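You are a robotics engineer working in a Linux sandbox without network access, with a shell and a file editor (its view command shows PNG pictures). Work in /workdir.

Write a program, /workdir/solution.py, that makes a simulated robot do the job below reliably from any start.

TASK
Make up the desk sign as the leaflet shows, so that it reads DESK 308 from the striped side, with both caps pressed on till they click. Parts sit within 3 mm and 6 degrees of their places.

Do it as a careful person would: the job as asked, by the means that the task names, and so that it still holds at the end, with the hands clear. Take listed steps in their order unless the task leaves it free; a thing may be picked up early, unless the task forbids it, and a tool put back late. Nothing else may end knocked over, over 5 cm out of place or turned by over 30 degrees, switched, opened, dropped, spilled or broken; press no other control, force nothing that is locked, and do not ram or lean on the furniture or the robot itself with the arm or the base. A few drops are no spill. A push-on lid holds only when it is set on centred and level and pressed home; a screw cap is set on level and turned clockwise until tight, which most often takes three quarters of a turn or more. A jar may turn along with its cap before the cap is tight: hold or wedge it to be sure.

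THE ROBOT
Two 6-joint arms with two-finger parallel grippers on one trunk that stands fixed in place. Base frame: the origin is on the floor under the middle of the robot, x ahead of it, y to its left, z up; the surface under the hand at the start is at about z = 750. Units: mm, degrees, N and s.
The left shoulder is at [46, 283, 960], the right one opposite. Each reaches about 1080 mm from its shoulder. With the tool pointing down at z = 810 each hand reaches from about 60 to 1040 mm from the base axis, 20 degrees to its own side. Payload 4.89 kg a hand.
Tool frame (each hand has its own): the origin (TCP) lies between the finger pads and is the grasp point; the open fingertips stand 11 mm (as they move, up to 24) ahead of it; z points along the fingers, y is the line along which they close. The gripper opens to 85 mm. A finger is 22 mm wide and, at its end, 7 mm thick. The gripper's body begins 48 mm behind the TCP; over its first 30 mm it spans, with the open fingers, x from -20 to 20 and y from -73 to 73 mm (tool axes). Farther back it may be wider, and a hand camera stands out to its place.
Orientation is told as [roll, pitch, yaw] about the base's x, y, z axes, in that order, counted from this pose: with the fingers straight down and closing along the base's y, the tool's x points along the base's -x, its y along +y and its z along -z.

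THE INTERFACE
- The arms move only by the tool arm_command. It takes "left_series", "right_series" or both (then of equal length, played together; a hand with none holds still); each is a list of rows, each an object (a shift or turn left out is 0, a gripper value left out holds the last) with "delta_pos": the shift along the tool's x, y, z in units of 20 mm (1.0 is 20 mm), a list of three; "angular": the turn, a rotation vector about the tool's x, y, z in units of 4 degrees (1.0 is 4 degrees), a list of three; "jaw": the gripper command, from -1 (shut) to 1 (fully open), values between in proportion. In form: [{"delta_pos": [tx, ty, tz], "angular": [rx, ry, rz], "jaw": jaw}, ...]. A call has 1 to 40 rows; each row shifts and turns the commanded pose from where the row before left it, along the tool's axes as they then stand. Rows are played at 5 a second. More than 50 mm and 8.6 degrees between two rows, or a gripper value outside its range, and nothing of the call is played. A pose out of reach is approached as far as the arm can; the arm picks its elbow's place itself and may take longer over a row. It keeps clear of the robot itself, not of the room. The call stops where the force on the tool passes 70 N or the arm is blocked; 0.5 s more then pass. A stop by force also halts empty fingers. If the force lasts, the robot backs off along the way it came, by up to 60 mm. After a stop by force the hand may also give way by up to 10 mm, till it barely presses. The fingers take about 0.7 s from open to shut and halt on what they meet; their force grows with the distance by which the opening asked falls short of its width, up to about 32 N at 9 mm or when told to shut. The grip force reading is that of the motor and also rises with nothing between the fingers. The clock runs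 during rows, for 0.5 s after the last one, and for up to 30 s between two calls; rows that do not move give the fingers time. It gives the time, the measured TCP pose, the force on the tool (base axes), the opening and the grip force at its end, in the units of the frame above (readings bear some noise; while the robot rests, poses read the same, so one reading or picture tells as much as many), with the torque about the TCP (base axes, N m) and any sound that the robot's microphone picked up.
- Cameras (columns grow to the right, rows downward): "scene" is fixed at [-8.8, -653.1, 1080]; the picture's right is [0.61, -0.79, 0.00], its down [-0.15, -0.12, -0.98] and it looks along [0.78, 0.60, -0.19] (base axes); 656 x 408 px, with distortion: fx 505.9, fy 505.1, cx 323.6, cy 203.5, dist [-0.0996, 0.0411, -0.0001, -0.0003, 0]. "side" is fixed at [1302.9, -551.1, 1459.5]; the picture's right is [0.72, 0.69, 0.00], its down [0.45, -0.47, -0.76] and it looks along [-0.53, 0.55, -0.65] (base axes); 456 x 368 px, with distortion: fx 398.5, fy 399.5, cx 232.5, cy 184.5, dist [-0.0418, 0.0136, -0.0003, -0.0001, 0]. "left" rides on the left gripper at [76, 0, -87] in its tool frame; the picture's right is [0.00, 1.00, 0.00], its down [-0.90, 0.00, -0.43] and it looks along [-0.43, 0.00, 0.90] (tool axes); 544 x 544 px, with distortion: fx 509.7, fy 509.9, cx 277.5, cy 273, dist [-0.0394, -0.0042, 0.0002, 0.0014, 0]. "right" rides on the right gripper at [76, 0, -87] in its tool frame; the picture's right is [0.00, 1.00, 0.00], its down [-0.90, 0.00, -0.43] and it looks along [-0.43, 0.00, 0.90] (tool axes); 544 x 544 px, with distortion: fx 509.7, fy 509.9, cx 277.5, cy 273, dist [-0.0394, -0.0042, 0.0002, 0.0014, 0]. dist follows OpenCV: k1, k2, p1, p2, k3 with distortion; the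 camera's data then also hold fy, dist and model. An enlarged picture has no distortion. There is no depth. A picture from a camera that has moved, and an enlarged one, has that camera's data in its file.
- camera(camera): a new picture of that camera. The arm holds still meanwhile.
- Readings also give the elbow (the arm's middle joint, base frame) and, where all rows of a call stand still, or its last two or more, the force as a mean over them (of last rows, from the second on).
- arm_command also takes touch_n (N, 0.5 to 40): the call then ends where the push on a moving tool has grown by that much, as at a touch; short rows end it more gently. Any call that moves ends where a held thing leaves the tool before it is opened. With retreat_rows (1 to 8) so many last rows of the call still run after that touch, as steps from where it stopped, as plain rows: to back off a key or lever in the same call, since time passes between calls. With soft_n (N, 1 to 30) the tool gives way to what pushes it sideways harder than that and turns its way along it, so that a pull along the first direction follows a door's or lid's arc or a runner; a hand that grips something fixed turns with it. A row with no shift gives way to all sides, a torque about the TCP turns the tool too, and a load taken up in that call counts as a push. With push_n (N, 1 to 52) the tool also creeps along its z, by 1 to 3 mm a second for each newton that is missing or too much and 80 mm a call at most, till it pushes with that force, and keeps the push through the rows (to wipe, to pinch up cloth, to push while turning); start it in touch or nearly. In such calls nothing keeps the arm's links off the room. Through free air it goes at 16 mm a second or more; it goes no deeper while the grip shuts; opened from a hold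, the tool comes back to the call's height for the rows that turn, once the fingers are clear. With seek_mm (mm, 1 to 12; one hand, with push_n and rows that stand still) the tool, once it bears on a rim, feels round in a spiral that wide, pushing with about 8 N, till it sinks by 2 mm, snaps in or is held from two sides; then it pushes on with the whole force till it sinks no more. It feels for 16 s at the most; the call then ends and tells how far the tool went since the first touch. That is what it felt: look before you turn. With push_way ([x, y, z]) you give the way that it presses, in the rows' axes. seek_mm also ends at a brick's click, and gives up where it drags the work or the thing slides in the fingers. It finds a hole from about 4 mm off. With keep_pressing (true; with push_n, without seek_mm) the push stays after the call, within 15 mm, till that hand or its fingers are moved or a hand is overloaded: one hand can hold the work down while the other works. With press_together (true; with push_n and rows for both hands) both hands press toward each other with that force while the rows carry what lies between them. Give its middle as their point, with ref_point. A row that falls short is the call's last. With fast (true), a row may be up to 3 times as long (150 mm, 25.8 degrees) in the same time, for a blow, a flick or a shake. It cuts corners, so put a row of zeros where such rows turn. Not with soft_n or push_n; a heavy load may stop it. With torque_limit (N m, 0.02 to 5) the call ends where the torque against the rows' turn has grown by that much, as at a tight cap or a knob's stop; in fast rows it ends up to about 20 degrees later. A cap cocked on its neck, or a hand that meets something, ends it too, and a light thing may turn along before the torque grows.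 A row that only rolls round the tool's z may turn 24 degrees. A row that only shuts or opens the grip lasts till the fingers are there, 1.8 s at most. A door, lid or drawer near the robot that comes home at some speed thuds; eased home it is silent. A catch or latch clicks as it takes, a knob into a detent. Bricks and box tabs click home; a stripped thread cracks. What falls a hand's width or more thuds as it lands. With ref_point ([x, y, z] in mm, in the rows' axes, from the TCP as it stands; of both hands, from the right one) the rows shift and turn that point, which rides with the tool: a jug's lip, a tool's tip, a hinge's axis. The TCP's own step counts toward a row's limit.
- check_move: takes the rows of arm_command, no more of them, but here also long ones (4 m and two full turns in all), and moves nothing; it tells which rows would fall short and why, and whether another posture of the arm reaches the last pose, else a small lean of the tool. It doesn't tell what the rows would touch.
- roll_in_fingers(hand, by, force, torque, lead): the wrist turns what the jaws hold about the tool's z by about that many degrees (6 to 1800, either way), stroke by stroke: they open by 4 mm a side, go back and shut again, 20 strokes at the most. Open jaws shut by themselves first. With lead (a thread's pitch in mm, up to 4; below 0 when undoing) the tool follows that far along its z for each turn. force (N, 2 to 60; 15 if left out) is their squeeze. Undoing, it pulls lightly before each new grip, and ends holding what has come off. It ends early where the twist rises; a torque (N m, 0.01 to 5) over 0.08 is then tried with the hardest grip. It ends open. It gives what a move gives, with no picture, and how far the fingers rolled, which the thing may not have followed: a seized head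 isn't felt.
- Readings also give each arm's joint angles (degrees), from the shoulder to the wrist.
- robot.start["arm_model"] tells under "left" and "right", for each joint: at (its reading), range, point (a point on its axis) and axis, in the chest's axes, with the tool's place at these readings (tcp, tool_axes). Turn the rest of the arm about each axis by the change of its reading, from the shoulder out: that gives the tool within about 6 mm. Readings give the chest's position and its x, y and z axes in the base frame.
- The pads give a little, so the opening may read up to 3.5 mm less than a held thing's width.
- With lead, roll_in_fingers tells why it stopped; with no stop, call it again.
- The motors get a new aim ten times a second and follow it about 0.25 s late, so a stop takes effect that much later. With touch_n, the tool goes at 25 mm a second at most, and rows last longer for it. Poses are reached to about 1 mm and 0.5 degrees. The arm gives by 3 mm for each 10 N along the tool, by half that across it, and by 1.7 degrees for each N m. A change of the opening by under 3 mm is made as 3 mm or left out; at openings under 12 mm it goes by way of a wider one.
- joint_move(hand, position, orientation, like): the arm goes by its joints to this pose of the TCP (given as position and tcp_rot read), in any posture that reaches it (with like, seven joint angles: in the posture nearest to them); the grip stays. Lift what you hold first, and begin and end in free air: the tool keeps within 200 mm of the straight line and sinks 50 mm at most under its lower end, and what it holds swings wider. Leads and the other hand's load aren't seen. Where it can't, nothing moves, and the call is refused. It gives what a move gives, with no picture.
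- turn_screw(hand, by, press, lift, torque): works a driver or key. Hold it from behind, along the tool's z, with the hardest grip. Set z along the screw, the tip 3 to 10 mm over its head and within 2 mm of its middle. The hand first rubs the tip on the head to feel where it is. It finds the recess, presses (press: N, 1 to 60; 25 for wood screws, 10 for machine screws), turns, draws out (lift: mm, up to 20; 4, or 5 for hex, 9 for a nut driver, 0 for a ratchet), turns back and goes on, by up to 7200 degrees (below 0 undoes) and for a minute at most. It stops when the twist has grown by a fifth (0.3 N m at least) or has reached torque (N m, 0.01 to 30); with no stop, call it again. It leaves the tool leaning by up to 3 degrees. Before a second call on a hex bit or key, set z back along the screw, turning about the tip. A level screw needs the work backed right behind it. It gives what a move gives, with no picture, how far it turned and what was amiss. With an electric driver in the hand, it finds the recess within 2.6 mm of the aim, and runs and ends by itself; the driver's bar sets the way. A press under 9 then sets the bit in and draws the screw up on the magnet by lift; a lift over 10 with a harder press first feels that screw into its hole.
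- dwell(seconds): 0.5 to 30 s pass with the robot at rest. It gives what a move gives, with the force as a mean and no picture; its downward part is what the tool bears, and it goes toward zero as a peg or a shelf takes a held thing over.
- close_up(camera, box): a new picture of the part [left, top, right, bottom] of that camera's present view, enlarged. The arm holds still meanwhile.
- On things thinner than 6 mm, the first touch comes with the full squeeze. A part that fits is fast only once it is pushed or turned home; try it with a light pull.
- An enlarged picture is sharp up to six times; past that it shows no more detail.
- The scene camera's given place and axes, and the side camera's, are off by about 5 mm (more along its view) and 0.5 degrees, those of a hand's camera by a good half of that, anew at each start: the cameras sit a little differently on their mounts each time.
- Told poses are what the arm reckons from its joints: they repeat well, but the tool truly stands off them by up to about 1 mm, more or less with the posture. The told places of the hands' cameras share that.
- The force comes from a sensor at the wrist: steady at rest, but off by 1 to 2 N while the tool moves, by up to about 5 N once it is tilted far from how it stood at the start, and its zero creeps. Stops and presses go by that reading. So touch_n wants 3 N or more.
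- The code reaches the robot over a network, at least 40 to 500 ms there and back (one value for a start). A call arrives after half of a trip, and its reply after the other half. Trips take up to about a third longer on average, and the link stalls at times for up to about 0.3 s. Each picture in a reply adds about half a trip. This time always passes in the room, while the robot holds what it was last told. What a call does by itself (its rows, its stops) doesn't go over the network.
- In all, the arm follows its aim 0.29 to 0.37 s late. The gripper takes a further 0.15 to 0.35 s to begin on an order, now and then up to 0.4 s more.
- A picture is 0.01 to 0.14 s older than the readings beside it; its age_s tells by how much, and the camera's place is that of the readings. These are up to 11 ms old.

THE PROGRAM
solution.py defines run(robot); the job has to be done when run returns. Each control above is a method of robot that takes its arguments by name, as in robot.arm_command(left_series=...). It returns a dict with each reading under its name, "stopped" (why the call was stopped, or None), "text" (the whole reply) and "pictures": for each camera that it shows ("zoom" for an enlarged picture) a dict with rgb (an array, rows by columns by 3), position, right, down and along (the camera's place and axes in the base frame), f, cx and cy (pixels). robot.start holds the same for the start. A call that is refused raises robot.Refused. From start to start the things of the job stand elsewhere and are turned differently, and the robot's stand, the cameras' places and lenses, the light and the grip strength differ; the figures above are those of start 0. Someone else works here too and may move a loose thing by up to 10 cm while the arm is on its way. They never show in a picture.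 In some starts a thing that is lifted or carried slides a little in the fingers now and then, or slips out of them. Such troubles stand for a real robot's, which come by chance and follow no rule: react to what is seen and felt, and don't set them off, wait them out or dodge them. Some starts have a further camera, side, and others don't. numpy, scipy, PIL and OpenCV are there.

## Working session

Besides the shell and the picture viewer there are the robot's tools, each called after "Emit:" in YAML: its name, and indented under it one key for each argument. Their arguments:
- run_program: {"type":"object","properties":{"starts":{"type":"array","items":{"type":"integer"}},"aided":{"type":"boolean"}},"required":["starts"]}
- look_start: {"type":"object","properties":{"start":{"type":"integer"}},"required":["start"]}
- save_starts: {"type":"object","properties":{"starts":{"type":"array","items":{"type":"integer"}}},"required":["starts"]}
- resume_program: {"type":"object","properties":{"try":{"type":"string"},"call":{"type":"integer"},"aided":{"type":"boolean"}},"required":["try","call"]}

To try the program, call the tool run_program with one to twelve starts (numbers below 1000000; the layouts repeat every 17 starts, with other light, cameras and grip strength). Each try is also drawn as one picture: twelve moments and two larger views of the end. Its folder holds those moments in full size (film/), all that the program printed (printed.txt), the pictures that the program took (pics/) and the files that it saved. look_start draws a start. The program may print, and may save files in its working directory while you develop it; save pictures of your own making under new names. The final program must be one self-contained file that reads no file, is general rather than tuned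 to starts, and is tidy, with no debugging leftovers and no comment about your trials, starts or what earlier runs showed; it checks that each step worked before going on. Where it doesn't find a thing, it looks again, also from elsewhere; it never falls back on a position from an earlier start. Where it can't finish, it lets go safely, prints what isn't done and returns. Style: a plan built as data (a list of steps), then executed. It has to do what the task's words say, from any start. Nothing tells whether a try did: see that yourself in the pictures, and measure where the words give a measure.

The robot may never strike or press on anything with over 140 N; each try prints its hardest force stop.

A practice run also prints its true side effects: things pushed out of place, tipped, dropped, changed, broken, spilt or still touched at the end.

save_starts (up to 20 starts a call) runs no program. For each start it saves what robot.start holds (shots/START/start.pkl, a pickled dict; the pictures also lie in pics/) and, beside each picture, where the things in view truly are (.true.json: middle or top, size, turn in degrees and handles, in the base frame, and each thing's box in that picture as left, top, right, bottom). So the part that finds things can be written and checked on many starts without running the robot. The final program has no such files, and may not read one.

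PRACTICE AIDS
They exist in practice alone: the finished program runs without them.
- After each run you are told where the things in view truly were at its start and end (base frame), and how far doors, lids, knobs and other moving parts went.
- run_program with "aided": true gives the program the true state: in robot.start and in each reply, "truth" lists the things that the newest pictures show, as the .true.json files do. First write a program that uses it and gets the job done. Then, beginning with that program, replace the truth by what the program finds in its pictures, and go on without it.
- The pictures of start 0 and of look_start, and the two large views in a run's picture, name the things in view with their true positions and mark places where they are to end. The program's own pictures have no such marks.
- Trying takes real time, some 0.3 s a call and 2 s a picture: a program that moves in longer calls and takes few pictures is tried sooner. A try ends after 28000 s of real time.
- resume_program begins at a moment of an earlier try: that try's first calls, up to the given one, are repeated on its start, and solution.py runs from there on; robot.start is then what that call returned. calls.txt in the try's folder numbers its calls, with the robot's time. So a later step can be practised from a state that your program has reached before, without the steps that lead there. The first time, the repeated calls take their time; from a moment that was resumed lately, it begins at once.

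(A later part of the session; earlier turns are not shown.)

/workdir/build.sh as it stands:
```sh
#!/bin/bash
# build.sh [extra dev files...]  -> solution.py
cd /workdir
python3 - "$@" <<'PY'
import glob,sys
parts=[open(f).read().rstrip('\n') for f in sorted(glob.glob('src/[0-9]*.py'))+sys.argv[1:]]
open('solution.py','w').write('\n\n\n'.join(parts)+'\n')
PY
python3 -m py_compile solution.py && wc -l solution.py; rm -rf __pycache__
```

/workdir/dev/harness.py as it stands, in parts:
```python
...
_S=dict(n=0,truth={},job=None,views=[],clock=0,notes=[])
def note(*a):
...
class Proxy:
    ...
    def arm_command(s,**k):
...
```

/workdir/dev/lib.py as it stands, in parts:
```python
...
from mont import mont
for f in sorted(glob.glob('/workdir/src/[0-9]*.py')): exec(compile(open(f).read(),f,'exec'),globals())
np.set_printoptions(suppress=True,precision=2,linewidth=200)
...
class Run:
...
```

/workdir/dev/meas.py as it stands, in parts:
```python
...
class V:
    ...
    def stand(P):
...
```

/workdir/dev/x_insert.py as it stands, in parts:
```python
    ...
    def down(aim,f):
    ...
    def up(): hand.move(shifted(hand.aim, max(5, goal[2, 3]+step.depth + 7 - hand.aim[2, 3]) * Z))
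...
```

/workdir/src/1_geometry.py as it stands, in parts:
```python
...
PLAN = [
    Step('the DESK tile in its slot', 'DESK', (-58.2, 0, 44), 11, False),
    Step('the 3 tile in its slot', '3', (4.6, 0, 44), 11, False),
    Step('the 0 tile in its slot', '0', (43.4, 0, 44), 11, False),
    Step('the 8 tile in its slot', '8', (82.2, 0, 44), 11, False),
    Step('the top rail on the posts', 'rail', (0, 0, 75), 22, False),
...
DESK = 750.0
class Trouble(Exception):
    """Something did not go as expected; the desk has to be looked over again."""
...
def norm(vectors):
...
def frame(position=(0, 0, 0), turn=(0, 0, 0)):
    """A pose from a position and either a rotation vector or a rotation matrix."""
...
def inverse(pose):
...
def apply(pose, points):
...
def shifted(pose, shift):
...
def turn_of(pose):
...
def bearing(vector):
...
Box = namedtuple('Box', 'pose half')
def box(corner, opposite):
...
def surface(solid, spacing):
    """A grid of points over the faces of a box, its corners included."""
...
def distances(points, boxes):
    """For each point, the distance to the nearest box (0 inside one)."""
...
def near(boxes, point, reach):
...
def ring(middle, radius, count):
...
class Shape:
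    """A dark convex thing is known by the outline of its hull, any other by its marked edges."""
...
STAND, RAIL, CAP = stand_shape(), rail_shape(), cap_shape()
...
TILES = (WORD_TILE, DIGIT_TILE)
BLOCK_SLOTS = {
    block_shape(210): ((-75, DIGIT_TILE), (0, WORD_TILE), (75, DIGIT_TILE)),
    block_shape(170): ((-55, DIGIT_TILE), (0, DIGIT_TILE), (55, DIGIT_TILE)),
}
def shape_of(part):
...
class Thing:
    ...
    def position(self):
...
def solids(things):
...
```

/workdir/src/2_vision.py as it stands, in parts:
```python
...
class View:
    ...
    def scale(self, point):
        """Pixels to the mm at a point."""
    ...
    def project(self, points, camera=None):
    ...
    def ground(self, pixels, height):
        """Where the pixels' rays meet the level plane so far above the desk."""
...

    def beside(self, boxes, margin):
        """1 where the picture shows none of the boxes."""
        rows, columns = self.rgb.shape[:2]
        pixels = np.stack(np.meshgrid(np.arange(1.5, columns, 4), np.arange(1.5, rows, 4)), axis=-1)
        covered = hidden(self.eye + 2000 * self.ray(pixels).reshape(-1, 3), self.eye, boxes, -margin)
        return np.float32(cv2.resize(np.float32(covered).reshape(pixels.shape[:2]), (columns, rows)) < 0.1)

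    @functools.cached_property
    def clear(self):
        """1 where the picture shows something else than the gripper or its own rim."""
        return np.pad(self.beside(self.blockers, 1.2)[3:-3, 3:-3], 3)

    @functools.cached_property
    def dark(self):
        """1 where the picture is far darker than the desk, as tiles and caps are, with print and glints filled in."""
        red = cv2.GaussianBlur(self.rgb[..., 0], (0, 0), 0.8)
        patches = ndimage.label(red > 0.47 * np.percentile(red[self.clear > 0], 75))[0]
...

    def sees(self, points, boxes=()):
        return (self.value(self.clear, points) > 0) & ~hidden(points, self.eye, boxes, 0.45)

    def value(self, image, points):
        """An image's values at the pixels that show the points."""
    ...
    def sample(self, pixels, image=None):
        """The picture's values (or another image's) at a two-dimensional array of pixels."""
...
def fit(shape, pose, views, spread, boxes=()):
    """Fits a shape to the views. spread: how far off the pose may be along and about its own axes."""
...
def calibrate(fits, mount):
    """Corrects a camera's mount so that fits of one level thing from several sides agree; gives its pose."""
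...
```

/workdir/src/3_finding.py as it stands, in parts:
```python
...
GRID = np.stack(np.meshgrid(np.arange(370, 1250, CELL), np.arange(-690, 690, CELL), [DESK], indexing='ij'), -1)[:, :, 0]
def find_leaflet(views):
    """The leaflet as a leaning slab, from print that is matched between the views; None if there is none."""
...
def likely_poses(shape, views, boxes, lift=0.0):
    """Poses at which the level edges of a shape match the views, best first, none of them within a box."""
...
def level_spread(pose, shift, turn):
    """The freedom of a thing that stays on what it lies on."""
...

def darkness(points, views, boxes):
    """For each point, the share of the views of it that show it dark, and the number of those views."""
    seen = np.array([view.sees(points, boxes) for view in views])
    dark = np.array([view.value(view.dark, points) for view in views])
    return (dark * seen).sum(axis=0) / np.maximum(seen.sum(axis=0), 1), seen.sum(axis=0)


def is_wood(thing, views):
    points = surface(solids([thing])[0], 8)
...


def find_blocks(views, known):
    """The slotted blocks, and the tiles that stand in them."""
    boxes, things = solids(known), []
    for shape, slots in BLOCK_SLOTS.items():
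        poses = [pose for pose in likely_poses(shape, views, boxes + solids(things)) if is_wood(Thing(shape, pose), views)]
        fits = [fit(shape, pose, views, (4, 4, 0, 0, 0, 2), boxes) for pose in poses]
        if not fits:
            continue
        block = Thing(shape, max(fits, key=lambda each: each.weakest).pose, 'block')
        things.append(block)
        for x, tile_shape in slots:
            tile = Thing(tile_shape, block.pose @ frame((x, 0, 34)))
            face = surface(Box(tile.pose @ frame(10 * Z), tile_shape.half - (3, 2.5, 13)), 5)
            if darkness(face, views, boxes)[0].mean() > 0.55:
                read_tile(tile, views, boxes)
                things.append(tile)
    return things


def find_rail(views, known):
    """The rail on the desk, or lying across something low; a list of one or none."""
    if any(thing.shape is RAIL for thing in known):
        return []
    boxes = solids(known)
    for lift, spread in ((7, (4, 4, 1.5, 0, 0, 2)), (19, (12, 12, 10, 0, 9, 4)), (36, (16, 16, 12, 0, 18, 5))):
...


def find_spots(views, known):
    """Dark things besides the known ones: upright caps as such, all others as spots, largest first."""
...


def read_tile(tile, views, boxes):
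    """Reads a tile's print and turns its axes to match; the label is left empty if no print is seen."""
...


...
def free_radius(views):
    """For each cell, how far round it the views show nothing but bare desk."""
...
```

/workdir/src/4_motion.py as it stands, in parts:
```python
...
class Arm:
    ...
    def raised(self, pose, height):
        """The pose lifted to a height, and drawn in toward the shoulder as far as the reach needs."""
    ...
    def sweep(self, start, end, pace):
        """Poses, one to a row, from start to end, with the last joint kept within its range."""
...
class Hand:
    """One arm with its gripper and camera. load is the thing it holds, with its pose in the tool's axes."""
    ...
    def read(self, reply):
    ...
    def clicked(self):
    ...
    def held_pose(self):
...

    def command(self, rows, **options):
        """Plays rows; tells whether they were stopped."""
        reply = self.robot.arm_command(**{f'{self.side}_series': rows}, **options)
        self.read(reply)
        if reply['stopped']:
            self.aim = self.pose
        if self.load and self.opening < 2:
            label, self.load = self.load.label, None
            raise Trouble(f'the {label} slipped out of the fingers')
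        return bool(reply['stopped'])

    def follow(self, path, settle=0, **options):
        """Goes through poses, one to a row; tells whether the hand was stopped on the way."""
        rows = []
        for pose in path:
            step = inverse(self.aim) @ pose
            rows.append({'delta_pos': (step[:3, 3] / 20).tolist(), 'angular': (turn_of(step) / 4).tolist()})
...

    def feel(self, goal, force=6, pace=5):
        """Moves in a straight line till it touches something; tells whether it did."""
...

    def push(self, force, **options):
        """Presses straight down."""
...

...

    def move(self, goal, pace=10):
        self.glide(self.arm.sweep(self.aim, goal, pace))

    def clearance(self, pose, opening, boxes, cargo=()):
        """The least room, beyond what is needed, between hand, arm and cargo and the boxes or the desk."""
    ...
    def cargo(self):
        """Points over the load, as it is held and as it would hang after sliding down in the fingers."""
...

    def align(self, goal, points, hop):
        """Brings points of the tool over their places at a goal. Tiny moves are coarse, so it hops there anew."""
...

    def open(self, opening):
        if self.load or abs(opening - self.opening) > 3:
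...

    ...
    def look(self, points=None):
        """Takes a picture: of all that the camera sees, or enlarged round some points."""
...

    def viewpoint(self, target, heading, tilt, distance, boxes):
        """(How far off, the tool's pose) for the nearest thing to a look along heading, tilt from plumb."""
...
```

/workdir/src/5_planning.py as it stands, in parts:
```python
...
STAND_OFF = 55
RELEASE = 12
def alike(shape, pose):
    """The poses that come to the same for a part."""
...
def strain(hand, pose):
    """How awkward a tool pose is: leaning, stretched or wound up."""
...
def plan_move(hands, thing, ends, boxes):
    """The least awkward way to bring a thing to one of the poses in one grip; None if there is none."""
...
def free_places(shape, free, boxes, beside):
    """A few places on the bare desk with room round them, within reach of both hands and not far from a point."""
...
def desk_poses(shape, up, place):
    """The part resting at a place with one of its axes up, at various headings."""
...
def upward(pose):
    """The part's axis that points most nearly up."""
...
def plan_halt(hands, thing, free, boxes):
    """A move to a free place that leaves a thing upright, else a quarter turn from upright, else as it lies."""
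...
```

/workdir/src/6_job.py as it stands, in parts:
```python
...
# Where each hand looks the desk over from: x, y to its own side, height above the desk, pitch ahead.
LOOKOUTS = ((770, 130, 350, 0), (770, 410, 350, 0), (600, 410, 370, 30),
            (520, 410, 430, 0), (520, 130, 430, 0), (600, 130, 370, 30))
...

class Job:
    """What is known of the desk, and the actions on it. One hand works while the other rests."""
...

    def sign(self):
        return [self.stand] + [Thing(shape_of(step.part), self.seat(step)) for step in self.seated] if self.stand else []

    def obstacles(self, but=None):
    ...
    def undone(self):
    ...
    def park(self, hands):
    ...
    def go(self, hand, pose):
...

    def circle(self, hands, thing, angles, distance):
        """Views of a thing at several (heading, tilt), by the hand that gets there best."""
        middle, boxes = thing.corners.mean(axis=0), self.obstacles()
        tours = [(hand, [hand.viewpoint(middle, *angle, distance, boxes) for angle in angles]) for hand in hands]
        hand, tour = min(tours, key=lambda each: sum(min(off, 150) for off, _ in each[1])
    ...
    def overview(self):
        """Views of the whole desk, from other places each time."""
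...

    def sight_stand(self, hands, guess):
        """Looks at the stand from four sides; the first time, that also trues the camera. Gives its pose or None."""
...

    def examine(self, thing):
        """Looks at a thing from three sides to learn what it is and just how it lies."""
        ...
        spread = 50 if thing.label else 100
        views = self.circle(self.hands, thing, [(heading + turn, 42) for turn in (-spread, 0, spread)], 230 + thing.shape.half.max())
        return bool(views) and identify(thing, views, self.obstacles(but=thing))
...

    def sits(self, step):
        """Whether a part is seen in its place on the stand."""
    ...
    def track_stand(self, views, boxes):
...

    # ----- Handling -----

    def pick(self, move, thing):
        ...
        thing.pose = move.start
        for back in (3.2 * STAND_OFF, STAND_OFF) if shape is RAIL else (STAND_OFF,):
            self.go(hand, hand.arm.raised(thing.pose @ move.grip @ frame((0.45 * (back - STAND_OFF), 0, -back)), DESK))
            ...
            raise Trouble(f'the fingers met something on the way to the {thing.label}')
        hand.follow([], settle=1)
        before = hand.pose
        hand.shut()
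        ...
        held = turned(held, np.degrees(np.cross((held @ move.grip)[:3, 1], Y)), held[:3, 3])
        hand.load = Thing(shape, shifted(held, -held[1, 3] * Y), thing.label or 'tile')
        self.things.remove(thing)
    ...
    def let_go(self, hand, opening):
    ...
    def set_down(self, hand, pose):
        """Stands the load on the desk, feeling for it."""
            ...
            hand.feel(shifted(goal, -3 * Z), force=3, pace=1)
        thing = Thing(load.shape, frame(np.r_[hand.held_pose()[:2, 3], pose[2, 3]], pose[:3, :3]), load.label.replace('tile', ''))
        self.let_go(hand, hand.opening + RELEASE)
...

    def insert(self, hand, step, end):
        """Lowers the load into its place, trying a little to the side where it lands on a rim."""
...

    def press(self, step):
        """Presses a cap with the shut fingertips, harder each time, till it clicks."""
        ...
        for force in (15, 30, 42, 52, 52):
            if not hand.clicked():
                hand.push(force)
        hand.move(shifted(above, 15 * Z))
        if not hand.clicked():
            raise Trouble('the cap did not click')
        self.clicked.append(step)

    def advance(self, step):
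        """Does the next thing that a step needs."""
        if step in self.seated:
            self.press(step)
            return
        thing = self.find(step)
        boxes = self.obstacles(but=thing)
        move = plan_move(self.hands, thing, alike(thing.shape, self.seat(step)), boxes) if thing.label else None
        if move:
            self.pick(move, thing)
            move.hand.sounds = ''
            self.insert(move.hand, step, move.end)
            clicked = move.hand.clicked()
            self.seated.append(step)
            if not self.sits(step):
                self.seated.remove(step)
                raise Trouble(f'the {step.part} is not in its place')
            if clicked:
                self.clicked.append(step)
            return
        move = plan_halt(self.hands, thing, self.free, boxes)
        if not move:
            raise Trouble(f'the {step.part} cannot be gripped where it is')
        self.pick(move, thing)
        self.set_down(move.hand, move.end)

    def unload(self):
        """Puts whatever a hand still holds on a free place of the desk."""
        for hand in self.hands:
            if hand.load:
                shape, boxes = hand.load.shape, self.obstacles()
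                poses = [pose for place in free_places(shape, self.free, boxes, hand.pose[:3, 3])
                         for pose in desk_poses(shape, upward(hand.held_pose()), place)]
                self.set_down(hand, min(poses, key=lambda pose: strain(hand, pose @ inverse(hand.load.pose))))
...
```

View /workdir/pics/m1.png

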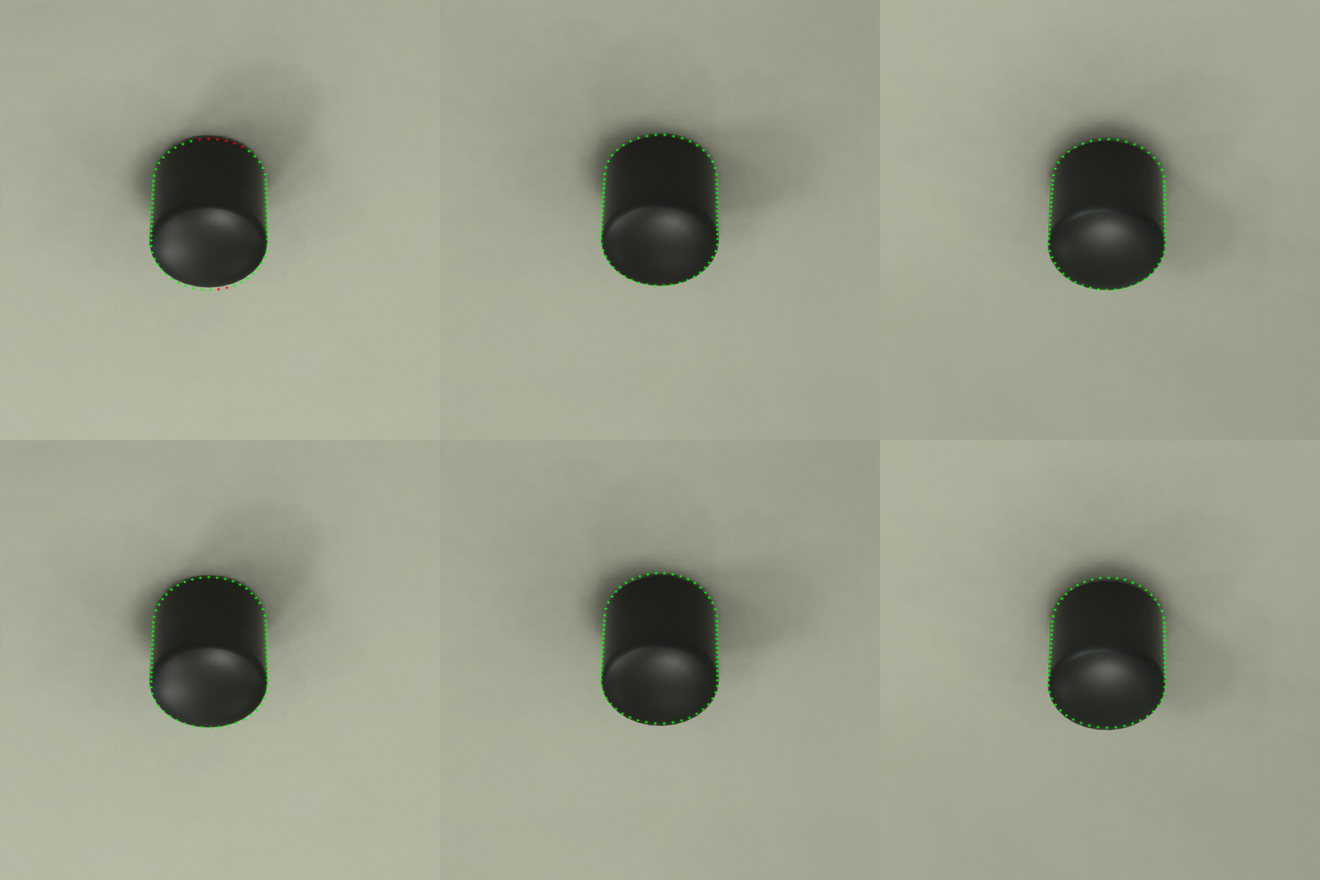

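```bash
cd /workdir; cp -r src src_v1; python3 - <<'E'
def sub(p,a,b,new):
    s=open(p).read(); i=s.index(a); j=s.index(b,i) if b else len(s); open(p,'w').write(s[:i]+new+s[j:])
def rep(p,a,b):
    s=open(p).read(); assert a in s,a; open(p,'w').write(s.replace(a,b))
V='src/2_vision.py'; F='src/3_finding.py'; M='src/4_motion.py'; J='src/6_job.py'
sub(V,"    @functools.cached_property\n    def dark(self):","    def sees(",'''    def darker(self, share):
        """1 where the picture has under that share of the desk's brightness, with print and glints filled in."""
        red = cv2.GaussianBlur(self.rgb[..., 0], (0, 0), 0.8)
        patches = ndimage.label(red > share * np.percentile(red[self.clear > 0], 75))[0]
        small = np.bincount(patches.ravel()) < 500 * self.scale(self.ground(self.centre, 20)) ** 2
        return np.float32((patches == 0) | small[patches]) * self.clear

    @functools.cached_property
    def dark(self):
        """1 where the picture is as dark as tiles and caps are."""
        return self.darker(0.52)

''')
sub(F,"def darkness(","def is_wood",'''def darkness(points, views, masks, boxes):
    """For each point, the share of the views of it whose masks mark it dark, and the number of those views."""
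    seen = np.array([view.sees(points, boxes) for view in views])
    dark = np.array([view.value(mask, points) for view, mask in zip(views, masks)])
    return (dark * seen).sum(axis=0) / np.maximum(seen.sum(axis=0), 1), seen.sum(axis=0)


''')
sub(F,"def find_blocks(","def find_rail",'''def find_blocks(views, known):
    """The slotted blocks, and the tiles that stand in them."""
    boxes, things = solids(known), []
    fits = [(shape, fit(shape, pose, views, (4, 4, 0, 0, 0, 2), boxes)) for shape in BLOCK_SLOTS
            for pose in likely_poses(shape, views, boxes) if is_wood(Thing(shape, pose), views)]
    for shape, found in sorted(fits, key=lambda each: -each[1].support - each[1].weakest):
        block = Thing(shape, found.pose, 'block')
        if any(thing.shape is shape or norm(thing.position - block.position) < 45 for thing in things):
            continue
        things.append(block)
        for x, tile_shape in BLOCK_SLOTS[shape]:
            tile = Thing(tile_shape, block.pose @ frame((x, 0, 34)))
            read_tile(tile, views, boxes)
            face = surface(Box(tile.pose @ frame(10 * Z), tile_shape.half - (3, 2.5, 13)), 5)
            if darkness(face, views, [view.dark for view in views], boxes)[0].mean() > 0.5:
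                things.append(tile)
    return things


''')
sub(F,"def find_spots(","def read_tile",'''def find_spots(views, known, shade=0.47, agreement=0.78):
    """Dark things besides the known ones, largest first: upright caps as such, all others as spots."""
    boxes = solids(known)
    dark_boxes = solids(thing for thing in known if thing.shape.edges is None or thing.shape is STAND and shade > 0.5)
    masks = [view.darker(shade) for view in views]
    strange = [cv2.morphologyEx(mask * view.beside(dark_boxes, 2), cv2.MORPH_OPEN, np.ones((4, 4)))
               for view, mask in zip(views, masks)]
    cells = GRID[:, :, None] + np.outer(np.arange(4, 100, 5), Z)
    solid = np.zeros(cells.shape[:3], bool)
    for level in range(cells.shape[2]):
        votes = sum(view.sample(view.project(cells[::2, ::2, level]), mask) for view, mask in zip(views, strange))
        patches = ndimage.label(cv2.resize(votes, GRID.shape[1::-1]) > 1.4)[0]
        chosen = (np.bincount(patches.ravel()) < 6000)[patches]
        share, count = darkness(cells[chosen, level], views, masks, boxes)
        solid[chosen, level] = (share > agreement) & (count >= 2) & (distances(cells[chosen, level], boxes) > 2)
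    groups = ndimage.label(ndimage.binary_dilation(solid, np.ones((3, 3, 1))), np.ones((3, 3, 3)))[0][solid]
    cells, things = cells[solid], []
    for points in sorted((cells[groups == index] for index in set(groups)), key=len, reverse=True):
        low, high, middle = points.min(axis=0) - 3, points.max(axis=0) + 3, points.mean(axis=0)
        borne = np.minimum(distances(points, boxes), points[:, 2] - DESK).min() < 8
        if len(points) < 50 or not borne or (high - low).max() > 140:
            continue
        foot = points[points[:, 2] < low[2] + 9].mean(axis=0)
        cap = fit(CAP, frame(np.r_[foot[:2], DESK + CAP.half[2]]), views, (4, 4, 0, 0, 0, 0), boxes)
        if cap.weakest > 0.5 and (high - low).max() < 45:
            things.append(Thing(CAP, cap.pose, 'cap'))
        else:
            things.append(Thing(Shape([box(low - middle, high - middle)]), frame(middle), 'spot'))
    return things


''')
rep(F,"""    if any(thing.shape is RAIL for thing in known):
        return []
""","")
rep(F,"""            read_tile(tile, views, boxes)
            face = surface(Box(tile.pose @ frame(10 * Z), tile_shape.half - (3, 2.5, 13)), 5)
            if darkness(face, views, [view.dark for view in views], boxes)[0].mean() > 0.5:
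""","""            face = surface(Box(tile.pose @ frame(10 * Z), tile_shape.half - (3, 2.5, 13)), 5)
            if darkness(face, views, [view.dark for view in views], boxes)[0].mean() > 0.5:
                read_tile(tile, views, boxes)
""")

# motion
sub(M,"    def command(","    def follow(",'''    def command(self, rows, **options):
        """Plays rows; tells whether they were stopped."""
        try:
            reply = self.robot.arm_command(**{f'{self.side}_series': rows}, **options)
        except self.robot.Refused as refusal:
            self.aim = self.pose
            raise Trouble(f'the {self.side} arm refused a move: {refusal}') from None
        self.read(reply)
        if reply['stopped'] or 'push_n' in options:
            self.aim = self.pose
        if self.load and self.opening < 2:
            label, self.load = self.load.label, None
            raise Trouble(f'the {label or "tile"} slipped out of the fingers')
        return bool(reply['stopped'])

''')
sub(M,"    def push(","    def move(",'''    def push(self, force, rub=0):
        """Presses straight down, and meanwhile rubs round a circle of that radius."""
        path = [shifted(self.aim, offset) for offset in ring(0, rub, 7 + round(2 * rub))] + [self.aim]
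        self.follow(path, push_n=force, push_way=(-self.aim[2, :3]).tolist())

    def glide(self, path):
        """Follows a path through free air to its end. The aim is drawn toward where the hand really gets."""
        for _ in range(3):
            if path and self.follow(path, settle=1):
                self.follow([], settle=4)
                raise Trouble(f'the {self.side} arm was stopped on its way')
            drift = inverse(self.aim) @ self.pose
            if norm(drift[:3, 3]) < 2.5:
                self.aim = self.aim @ frame(0.4 * drift[:3, 3], 0.4 * turn_of(drift))
                return
            path, self.aim = self.arm.sweep(self.pose, self.aim, 10), self.pose
        raise Trouble(f'the {self.side} arm fell short')

''')
sub(M,"    def align(","    def open(",'''    def align(self, goal, points):
        """Brings points of the tool over their places at a goal. Tiny moves are coarse, so it hops there anew."""
        for attempt in range(6):
            if norm((apply(self.pose, points) - apply(goal, points))[:, :2]).max() > 0.5 + 0.05 * attempt:
                self.glide([shifted(goal, 5 * goal[:3, 1] + 3 * Z), goal])

''')
rep(M,"    def viewpoint(",'''    def gauge(self, view):
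        """Trues the load's place between the fingers from a view of it upright; gives how far it has slid down."""
        shape, held = self.load.shape, self.held_pose()
        best = max((fit(shape, shifted(held, -slide * Z), [view], (0, 1, 2, 0, 0, 0))
                    for slide in np.arange(0, min(40, 2 * shape.half[2]), 3)), key=lambda each: each.support + each.weakest)
        if best.support < 0.8:
            return 0
        self.load.pose = self.load.pose @ frame((inverse(held) @ best.pose)[1, 3] * Y)
        return max(0, held[2, 3] - best.pose[2, 3])

    def lookout(self, pose, asides, boxes):
        """The first of some poses beside this one that has room round it, else the roomiest."""
        poses = [self.arm.raised(shifted(pose, aside), DESK + 120) for aside in asides]
        return max(poses, key=lambda each: min(12, self.clearance(each, self.opening, boxes, self.cargo()[:1])))

    def viewpoint(''')

# job
sub(J,"LOOKOUTS =","class Job",'''LOOKOUTS = ((770, 130, 350, 0), (770, 410, 350, 0), (600, 410, 370, 30), (520, 410, 430, 0),
            (640, 210, 420, -25), (520, 130, 430, 0), (600, 130, 370, 30))

# Where a part does not go in: the radii with which it is rubbed on the rim, and the shifts along the stand to try.
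RUBS = (1.3, 2.3)
PROBES = (0, 2.5, -2.5)

TRIES = 4


''')
sub(J,"    def sight_stand(","    def examine(",'''    def true_camera(self, hand):
        """Finds how a hand's camera sits on its mount, from views of the stand from all round."""
        ahead = bearing(self.stand.position - hand.arm.base)
        sights = ((-135, 28, 250), (-70, 52, 340), (-30, 26, 340), (30, 52, 250), (70, 26, 250), (135, 40, 340))
        views = self.circle([hand], self.stand, [(ahead + turn, tilt, distance) for turn, tilt, distance in sights])
        fits = [fit(STAND, self.stand.pose, [view], (14, 14, 12, 0, 0, 3), solids(self.things)) for view in views]
        fits = [each for each in fits if each.support > 0.55 and each.weakest > 0.45]
        if len(fits) < 4:
            raise Trouble('the stand was not seen clearly')
        self.stand.pose = calibrate(fits, hand.mount)
        hand.calibrated = True

    def find_stand(self, views):
        """Finds the stand. Tiles may hide its stripe, so once it has any it is taken to face as it did."""
        guesses = likely_poses(STAND, views, solids(self.things))
        if self.seated:
            guesses = [guess @ frame(turn=180 * Z * (guess[:3, 0] @ self.stand.pose[:3, 0] < 0))
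                       for guess in guesses + [self.stand.pose]]
        fits = [fit(STAND, guess, views, (4, 4, 0, 0, 0, 2), solids(self.things + self.parts(guess))) for guess in guesses]
        if not fits:
            raise Trouble('the stand was not found')
        rough = [hand for hand in self.hands if not hand.calibrated]
        found = fits[self.surveys // 3 % len(fits)] if rough else max(fits, key=lambda each: each.support + each.weakest)
        self.stand = Thing(STAND, found.pose)
        for hand in rough[::-1]:
            self.true_camera(hand)

    def survey(self):
        """Finds everything on the desk anew."""
        views = self.overview()
        leaflet = find_leaflet(views)
        before, self.things = self.things, [leaflet] if leaflet else []
        self.find_stand(views)
        for find in (find_blocks, find_rail, find_spots, functools.partial(find_spots, shade=0.62, agreement=0.65)):
            self.things += find(views, self.sign() + self.things)
        missed = [thing for thing in before if thing.shape in (RAIL, CAP, *TILES)
                  and not near(solids(self.things), thing.position, 5)]
        self.spots = [thing for thing in self.things if thing.label == 'spot'] + missed
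        self.things = [thing for thing in self.things if thing.label != 'spot']
        self.free = free_radius(views)

''')
rep(J,'''    def sign(self):
        return [self.stand] + [Thing(shape_of(step.part), self.seat(step)) for step in self.seated] if self.stand else []
''','''    def parts(self, stand_pose):
        return [Thing(shape_of(step.part), stand_pose @ frame(step.seat)) for step in self.seated]

    def sign(self):
        return [self.stand] + self.parts(self.stand.pose) if self.stand else []
''')
rep(J,'''    def circle(self, hands, thing, angles, distance):
        """Views of a thing at several (heading, tilt), by the hand that gets there best."""''','''    def circle(self, hands, thing, sights):
        """Views of a thing at several (heading, tilt, distance), by the hand that gets there best."""''')
rep(J,"[hand.viewpoint(middle, *angle, distance, boxes) for angle in angles]","[hand.viewpoint(middle, *sight, boxes) for sight in sights]")
rep(J,"[(heading + turn, 42) for turn in (-spread, 0, spread)], 230 + thing.shape.half.max())","[(heading + turn, 42, 230 + thing.shape.half.max()) for turn in (-spread, 0, spread)])")
sub(J,"    def sits(","    # ----- Handling",'''    def track_stand(self, views, covers):
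        boxes = solids(self.sign()[1:] + self.things + covers)
        found = fit(STAND, self.stand.pose, views, (6, 6, 0, 0, 0, 2), boxes)
        if found.support < 0.5 or found.weakest < 0.35:
            raise Trouble('the stand is not where it was')
        self.stand.pose = found.pose

    def inspect(self, step, hands):
        """Looks for a step's part at its place; tells whether it is there. If it lies askew, it counts as loose."""
        shape = shape_of(step.part)
        across = bearing(self.stand.pose[:3, 1] * np.sign(self.stand.pose[:3, 1] @ self.stand.position))
        views = self.circle(hands, self.stand, ((across - 35, 55, 290), (across + 35, 30, 290)))
        self.track_stand(views, [Thing(shape, self.seat(step))])
        seat, boxes = self.seat(step), solids(self.sign() + self.things)
        tilt = min(15, np.degrees(step.depth / shape.half[0]))
        for lift, spread in ((0, (1.5, 1.5, 2, 1, 1, 0.5)), (step.depth / 2, (4, 3, step.depth, 4, tilt, 1))):
            found = fit(shape, shifted(seat, lift * Z), views, spread, boxes)
            if found.support > 0.55 and found.weakest > 0.35:
                error = inverse(seat) @ found.pose
                if norm(error[:3, 3]) < 2.6 and norm(turn_of(error)[:2]) < 5:
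                    self.seated.append(step)
                else:
                    self.things.append(Thing(shape, found.pose, step.part))
                return True
        return False

''')
sub(J,"        for back in (3.2","        hand.follow([], settle=1)\n        before",'''        overhang = max(0, shape.half @ np.abs(move.grip[:3, 0]) - 60)
        ready = thing.pose @ move.grip @ frame((overhang, 0, -STAND_OFF - overhang))
        self.go(hand, hand.lookout(ready, np.outer((40, -40, 0), ready[:3, 1]), boxes))
        hand.open(move.opening)
        spread = level_spread(thing.pose, 4, 0 if shape is CAP else 2)
        found = fit(shape, thing.pose, [hand.look(thing.corners)], spread, boxes)
        if found.support < 0.4:
            raise Trouble(f'the {thing.label} is not where it was')
        if found.weakest > 0.4:
            thing.pose = found.pose
        grasp = thing.pose @ move.grip
        if hand.feel(grasp @ frame(-STAND_OFF * Z), force=7, pace=10) or hand.feel(grasp, force=7):
            hand.move(hand.aim @ frame(-STAND_OFF / 2 * Z))
            raise Trouble(f'the fingers met something on the way to the {thing.label}')
''')
rep(J,"thing.label or 'tile')","thing.label)")
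rep(J,"load.label.replace('tile', '')","load.label")
sub(J,"    def insert(","    def press(",'''    def lower(self, hand, goal, entry):
        """Lowers the load from its entry's height till it bears, rubbing it about while it is short of its goal."""
        half = hand.load.shape.half
        above = shifted(goal, (entry + 3) * Z)
        if not hand.feel(above):
            hand.align(above, apply(hand.load.pose, [(-half[0], 0, -half[2]), (half[0], 0, -half[2])]))
            hand.feel(shifted(goal, -3 * Z), force=4, pace=1.5)
        for rub in RUBS:
            if hand.pose[2, 3] - goal[2, 3] > 2:
                hand.push(4, rub)
                hand.feel(shifted(hand.aim, (goal[2, 3] - 3 - hand.aim[2, 3]) * Z), force=3, pace=1.5)

    def insert(self, hand, step, end):
        """Puts the load into its place, after a last look at both of them from beside it."""
        within = inverse(self.stand.pose) @ end
        hover = (105 - step.seat[2] + hand.load.shape.half[2]) * Z
        for probe in PROBES:
            goal = self.stand.pose @ within @ inverse(hand.load.pose)
            front = goal[:3, 1] * np.copysign(55, -goal[:3, 1] @ self.stand.pose[:3, 1])
            self.go(hand, hand.lookout(shifted(goal, hover), (front, -front), self.obstacles()))
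            view = hand.look()
            slide = hand.gauge(view)
            self.track_stand([view], [Thing(hand.load.shape, shifted(hand.held_pose(), -slide * Z))])
            goal = self.stand.pose @ frame(probe * X) @ within @ inverse(hand.load.pose)
            self.go(hand, hand.arm.raised(goal, goal[2, 3] + hover[2] + slide))
            self.lower(hand, goal, step.depth + slide)
            if hand.pose[2, 3] - goal[2, 3] < slide + 0.4 * step.depth:
                self.let_go(hand, hand.opening + RELEASE)
                return
            hand.move(shifted(hand.aim, 25 * Z))
        raise Trouble(f'the {step.part} does not go in')

''')
sub(J,"        if not hand.clicked():\n            raise Trouble('the cap did not click')",None,'''        if not hand.clicked():
            self.seated.remove(step)
            raise Trouble('the cap did not click')
        self.clicked.append(step)

    def advance(self, step):
        """Brings a step's part to its place, or else to a halt on the desk from which that is easier."""
        thing = self.find(step)
        boxes = self.obstacles(but=thing)
        move = plan_move(self.hands, thing, alike(thing.shape, self.seat(step)), boxes) if thing.label else None
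        if move:
            self.pick(move, thing)
            move.hand.sounds = ''
            self.insert(move.hand, step, move.end)
            if step.clicks and move.hand.clicked():
                self.seated.append(step)
                self.clicked.append(step)
            elif not self.inspect(step, [move.hand]):
                raise Trouble(f'the {step.part} is not in its place')
            return
        move = plan_halt(self.hands, thing, self.free, boxes)
        if not move:
            raise Trouble(f'the {step.part} cannot be gripped where it is')
        self.pick(move, thing)
        self.set_down(move.hand, move.end)

    def unload(self):
        """Puts whatever a hand still holds on a free place of the desk."""
        for hand in self.hands:
            if hand.load:
                shape, boxes = hand.load.shape, self.obstacles()
                poses = [pose for place in free_places(shape, self.free, boxes, hand.pose[:3, 3])
                         for pose in desk_poses(shape, upward(hand.held_pose()), place)]
                self.set_down(hand, min(poses, key=lambda pose: strain(hand, pose @ inverse(hand.load.pose))))

    def attempt(self, step):
        """One try at a step; after any trouble the desk is looked over first."""
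        if self.stale:
            self.unload()
            self.survey()
            if self.surveys > 1:
                self.inspect(step, self.hands)
            self.stale = False
        if step not in self.seated:
            self.advance(step)
        if step in self.seated and step in self.undone():
            self.press(step)

    def work(self):
        for step in PLAN:
            for _ in range(TRIES):
                try:
                    if step in self.undone():
                        self.attempt(step)
                except Trouble as trouble:
                    print(f'{step.name}: {trouble}')
                    self.stale = True
            if step in self.undone() and not step.clicks:
                break
        for _ in range(3):
            try:
                self.unload()
                self.park(self.hands)
            except Trouble as trouble:
                print(f'clearing away: {trouble}')


def run(robot):
    job = Job(robot)
    job.work()
    print('Not done: ' + ', '.join(step.name for step in job.undone()) if job.undone() else 'The sign is made up.')
''')
E
cat > dev/ed.py <<'E'
def sub(p,a,b,new):
    s=open(p).read(); i=s.index(a); j=s.index(b,i) if b else len(s); open(p,'w').write(s[:i]+new+s[j:])
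def rep(p,a,b):
    s=open(p).read(); assert a in s,a; open(p,'w').write(s.replace(a,b))
G,V,F,M,P,J=['/workdir/src/'+n+'.py' for n in ('1_geometry','2_vision','3_finding','4_motion','5_planning','6_job')]
E
cd dev; cat > t11.py <<'E'
from lib import *
import time
def groups(r): return sorted(set(tuple(f[2]) for f in r.d['fits'] if len(f[2])>=12))
for name,k,nseat in (('017_start21',1,5),('017_start18',1,1),('017_start24',0,0),('018_start24',-1,4),('017_start17',-1,7)):
    r=Run(name); vs=[r.view(n) for n in groups(r)[k]] if name!='017_start21' else None
    if vs is None:
        ns=[n for n in sorted(r.meta) if n>262 and r.meta[n][0]['pose'][2,3]>1095]; vs=[r.view(n) for n in ns[:12]]
    leaf=find_leaflet(vs); print(name)
    parts=lambda p:[Thing(shape_of(s.part),p@frame(s.seat)) for s in PLAN[:nseat]]
    fs=[fit(STAND,g,vs,(4,4,0,0,0,2),solids([leaf]+parts(g))) for g in likely_poses(STAND,vs,solids([leaf]))]
    print('  ',[(*f.pose[:2,3].round().astype(int).tolist(),round(bearing(f.pose[:3,0])),float(round(f.support,2)),float(round(f.weakest,2))) for f in fs])
    S=Thing(STAND,max(fs,key=lambda f:f.support+f.weakest).pose); K=[leaf,S]+parts(S.pose)
    for f in (find_blocks,find_rail,find_spots,functools.partial(find_spots, shade=0.62, agreement=0.65)):
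        t=time.time(); N=f(vs,K); K+=N; print('  ',round(time.time()-t,1),' '.join(f"{t.label}{t.position.round().astype(int)}" for t in N))
E
python3 t11.py
```

```text
017_start21
   [(891, 23, 110, 0.76, 0.75), (884, 38, -69, 0.4, 0.37), (852, 5, 111, 0.35, 0.26), (1053, -131, 90, 0.25, 0.22), (1054, -372, 90, 0.17, 0.12)]
   2.8 block[ 932 -282  750] 6[ 954 -211  784] block[881 275 750] 5[881 275 784]
   3.8 rail[380 -86 759]
   9.1 cap[ 728 -132  758] cap[ 800 -342  758] spot[1192 -493  757]
   10.9 spot[1208  -69  755] spot[860 330 778]
017_start18
   [(527, -290, -68, 0.65, 0.58), (495, -303, 112, 0.36, 0.24), (1003, -225, 89, 0.26, 0.17), (1003, -466, 90, 0.22, 0.09), (1003, -382, 90, 0.22, 0.06)]
   3.0 block[ 892 -412  750] 6[ 910 -339  784] block[655 163 750] 0[631 113 784] 5[655 163 784] 8[679 212 784]
   1.9 rail[796   7 758]
   4.8 cap[ 844 -198  758] cap[ 777 -195  758] spot[1150  405  806]
   6.9 spot[1130 -589  767] spot[521  -4 769]
017_start24
   [(884, -78, -168, 0.73, 0.71), (878, -49, 11, 0.3, 0.24), (1050, -374, 90, 0.25, 0.13), (1054, -331, 90, 0.26, 0.13), (958, -62, -168, 0.45, 0.2)]
   3.2 block[822 306 750] 0[793 260 784] 5[822 306 784] 8[851 353 784] block[ 868 -293  750] 3[ 896 -362  784] DESK[ 868 -293  784] 6[ 840 -223  784]
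   2.0 rail[581 -18 758]
   6.2 spot[971 -66 786] spot[800 324 766] cap[703  61 758] cap[ 713 -285  758] spot[ 753 -105  768]
   8.6 spot[ 816 -195  769]
018_start24
   [(885, -93, -161, 0.76, 0.73), (874, -63, 22, 0.31, 0.26), (880, -33, 10, 0.28, 0.2), (1058, -381, 86, 0.17, 0.14), (955, -69, -161, 0.36, 0.18)]
   2.5 block[821 306 750] 5[821 306 784] block[ 868 -292  750] 6[ 840 -223  784]
   1.8 rail[878 -27 762]
   5.3 spot[852 -10 767] spot[837 -53 793] cap[704  61 758] spot[ 711 -284  762] spot[796 317 765]
   6.7 spot[949  -2 764] spot[ 859 -284  777]
017_start17
   [(662, 10, -130, 0.83, 0.83), (641, 28, 50, 0.33, 0.27), (1063, -224, 86, 0.23, 0.21), (1055, -462, 90, 0.14, 0.11), (1058, -336, 92, 0.15, 0.12)]
   3.1 block[ 945 -288  750] 6[ 960 -214  784] block[853 203 750] 5[853 203 784]
   6.4 
   4.0 spot[831 234 766]
   5.0 spot[802 159 775] spot[819 154 794] spot[ 941 -274  777]
```

```bash
cd /workdir; cat > dev/x_insert.py <<'E'
# experiment: insertion with offsets
_insert=Job.insert
def insert(self, hand, step, end):
    within = inverse(self.stand.pose) @ end
    hover = (105 - step.seat[2] + hand.load.shape.half[2]) * Z
    out=[]
    for r,a in [(0,0)]+[(1.2,a) for a in (0,90,180,270)]+[(2,a) for a in (30,150,210,300)] if step.part in ('DESK','3','rail') else []:
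        goal = self.stand.pose @ within @ inverse(hand.load.pose)
        front = goal[:3, 1] * np.copysign(55, -goal[:3, 1] @ self.stand.pose[:3, 1])
        self.go(hand, hand.lookout(shifted(goal, hover), (front, -front), self.obstacles()))
        view = hand.look(); slide = hand.gauge(view); old=self.stand.pose
        self.track_stand([view], [Thing(hand.load.shape, shifted(hand.held_pose(), -slide * Z))])
        goal = self.stand.pose @ frame(r*frame(turn=a*Z)[:3,0]) @ within @ inverse(hand.load.pose)
        self.go(hand, hand.arm.raised(goal, goal[2, 3] + hover[2] + slide))
        _S['rubs']=0
        self.lower(hand, goal, step.depth + slide)
        out.append(f"{r}@{a} s{slide:.1f} mv{norm((old-self.stand.pose)[:2,3]):.1f} rub{_S['rubs']} h{hand.pose[2,3]-goal[2,3]:.1f};")
        hand.move(shifted(hand.aim, 30 * Z))
    note(step.part,*out)
    _insert(self,hand,step,self.stand.pose@within)
Job.insert=insert
_push=Hand.push
def push(self,f,rub=0):
    _S['rubs']=_S.get('rubs',0)+1; _push(self,f,rub)
Hand.push=push
E
./build.sh dev/x_insert.py dev/harness.py
```

```text
1575 solution.py
```

Emit:
run_program:
  starts: [17]
  aided: true

```text
start 17: the program ran to its end; ended at 1257 s after 568 calls; force stops 0; side effects: none; picture: runs/019_start17/film.png
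truly, at the start (base frame, mm): sign stand middle [661.0, 11.0, 795.0], turned -131.0 degrees; word tile middle [944.0, -287.0, 784.0], turned -101.0 degrees; number three tile middle [930.0, -361.0, 784.0], turned -101.0 degrees; number zero tile middle [834.0, 150.0, 784.0], turned -106.0 degrees; number eight tile middle [865.0, 256.0, 784.0], turned -106.0 degrees; top rail middle [705.0, -308.0, 757.0], turned 66.0 degrees; post cap middle [847.0, 1.0, 758.0], turned -76.0 degrees; post cap middle [820.0, -116.0, 758.0], turned -11.0 degrees; number five tile middle [849.0, 203.0, 784.0], turned -106.0 degrees; slotted block middle [849.0, 203.0, 759.0], turned -106.0 degrees
truly, at the end (base frame, mm): sign stand middle [660.0, 10.0, 795.0], turned -130.0 degrees; word tile middle [698.0, 55.0, 794.0], turned -130.0 degrees; number three tile middle [656.0, 8.0, 794.0], turned -130.0 degrees; number zero tile middle [632.0, -23.0, 794.0], turned -130.0 degrees; number eight tile middle [607.0, -52.0, 794.0], turned -130.0 degrees; top rail middle [608.0, -52.0, 840.0], turned 49.0 degrees; post cap middle [847.0, 1.0, 758.0], turned -76.0 degrees; post cap middle [820.0, -116.0, 758.0], turned -11.0 degrees
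the top rail on the posts: the rail is not in its place
the top rail on the posts: the right arm was stopped on its way
the top rail on the posts: the right arm was stopped on its way
the top rail on the posts: the right arm was stopped on its way
clearing away: the right arm was stopped on its way
Not done: the top rail on the posts, the left cap pressed on, the right cap pressed on
```

```bash
cd /workdir; cat runs/019_start17/notes.txt
```

```text
351s DESK 0@0 s0.0 mv0.2 rub0 h0.0; 1.2@0 s0.0 mv0.2 rub1 h0.0; 1.2@90 s0.0 mv0.3 rub1 h0.1; 1.2@180 s0.0 mv0.3 rub1 h0.3; 1.2@270 s0.0 mv0.1 rub1 h0.2; 2@30 s0.0 mv0.2 rub2 h2.6; 2@150 s0.0 mv0.2 rub2 h0.7; 2@210 s0.0 mv0.2 rub2 h10.3; 2@300 s0.0 mv0.3 rub2 h0.3;
595s 3 0@0 s0.0 mv0.6 rub0 h0.3; 1.2@0 s0.0 mv0.4 rub1 h0.3; 1.2@90 s0.0 mv0.1 rub2 h0.1; 1.2@180 s0.0 mv0.4 rub1 h1.3; 1.2@270 s0.0 mv0.2 rub0 h0.2; 2@30 s0.0 mv0.0 rub2 h0.3; 2@150 s0.0 mv0.6 rub2 h0.1; 2@210 s0.0 mv0.5 rub2 h2.8; 2@300 s0.0 mv0.5 rub2 h5.6;
658s 0
718s 8
994s rail 0@0 s0.0 mv2.4 rub2 h7.0; 1.2@0 s0.0 mv1.7 rub2 h7.0; 1.2@90 s0.0 mv0.3 rub2 h6.7; 1.2@180 s0.0 mv1.8 rub2 h6.8; 1.2@270 s0.0 mv2.0 rub2 h6.9; 2@30 s0.0 mv0.2 rub2 h7.0; 2@150 s0.0 mv2.5 rub2 h6.7; 2@210 s0.0 mv2.0 rub2 h6.7; 2@300 s0.0 mv0.2 rub2 h6.8;
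1028s TROUBLE in advance the rail is not in its place
1138s TROUBLE in examine the right arm was stopped on its way
1142s TROUBLE in survey the right arm was stopped on its way
1251s TROUBLE in examine the right arm was stopped on its way
END 1257.2s undone 3
```

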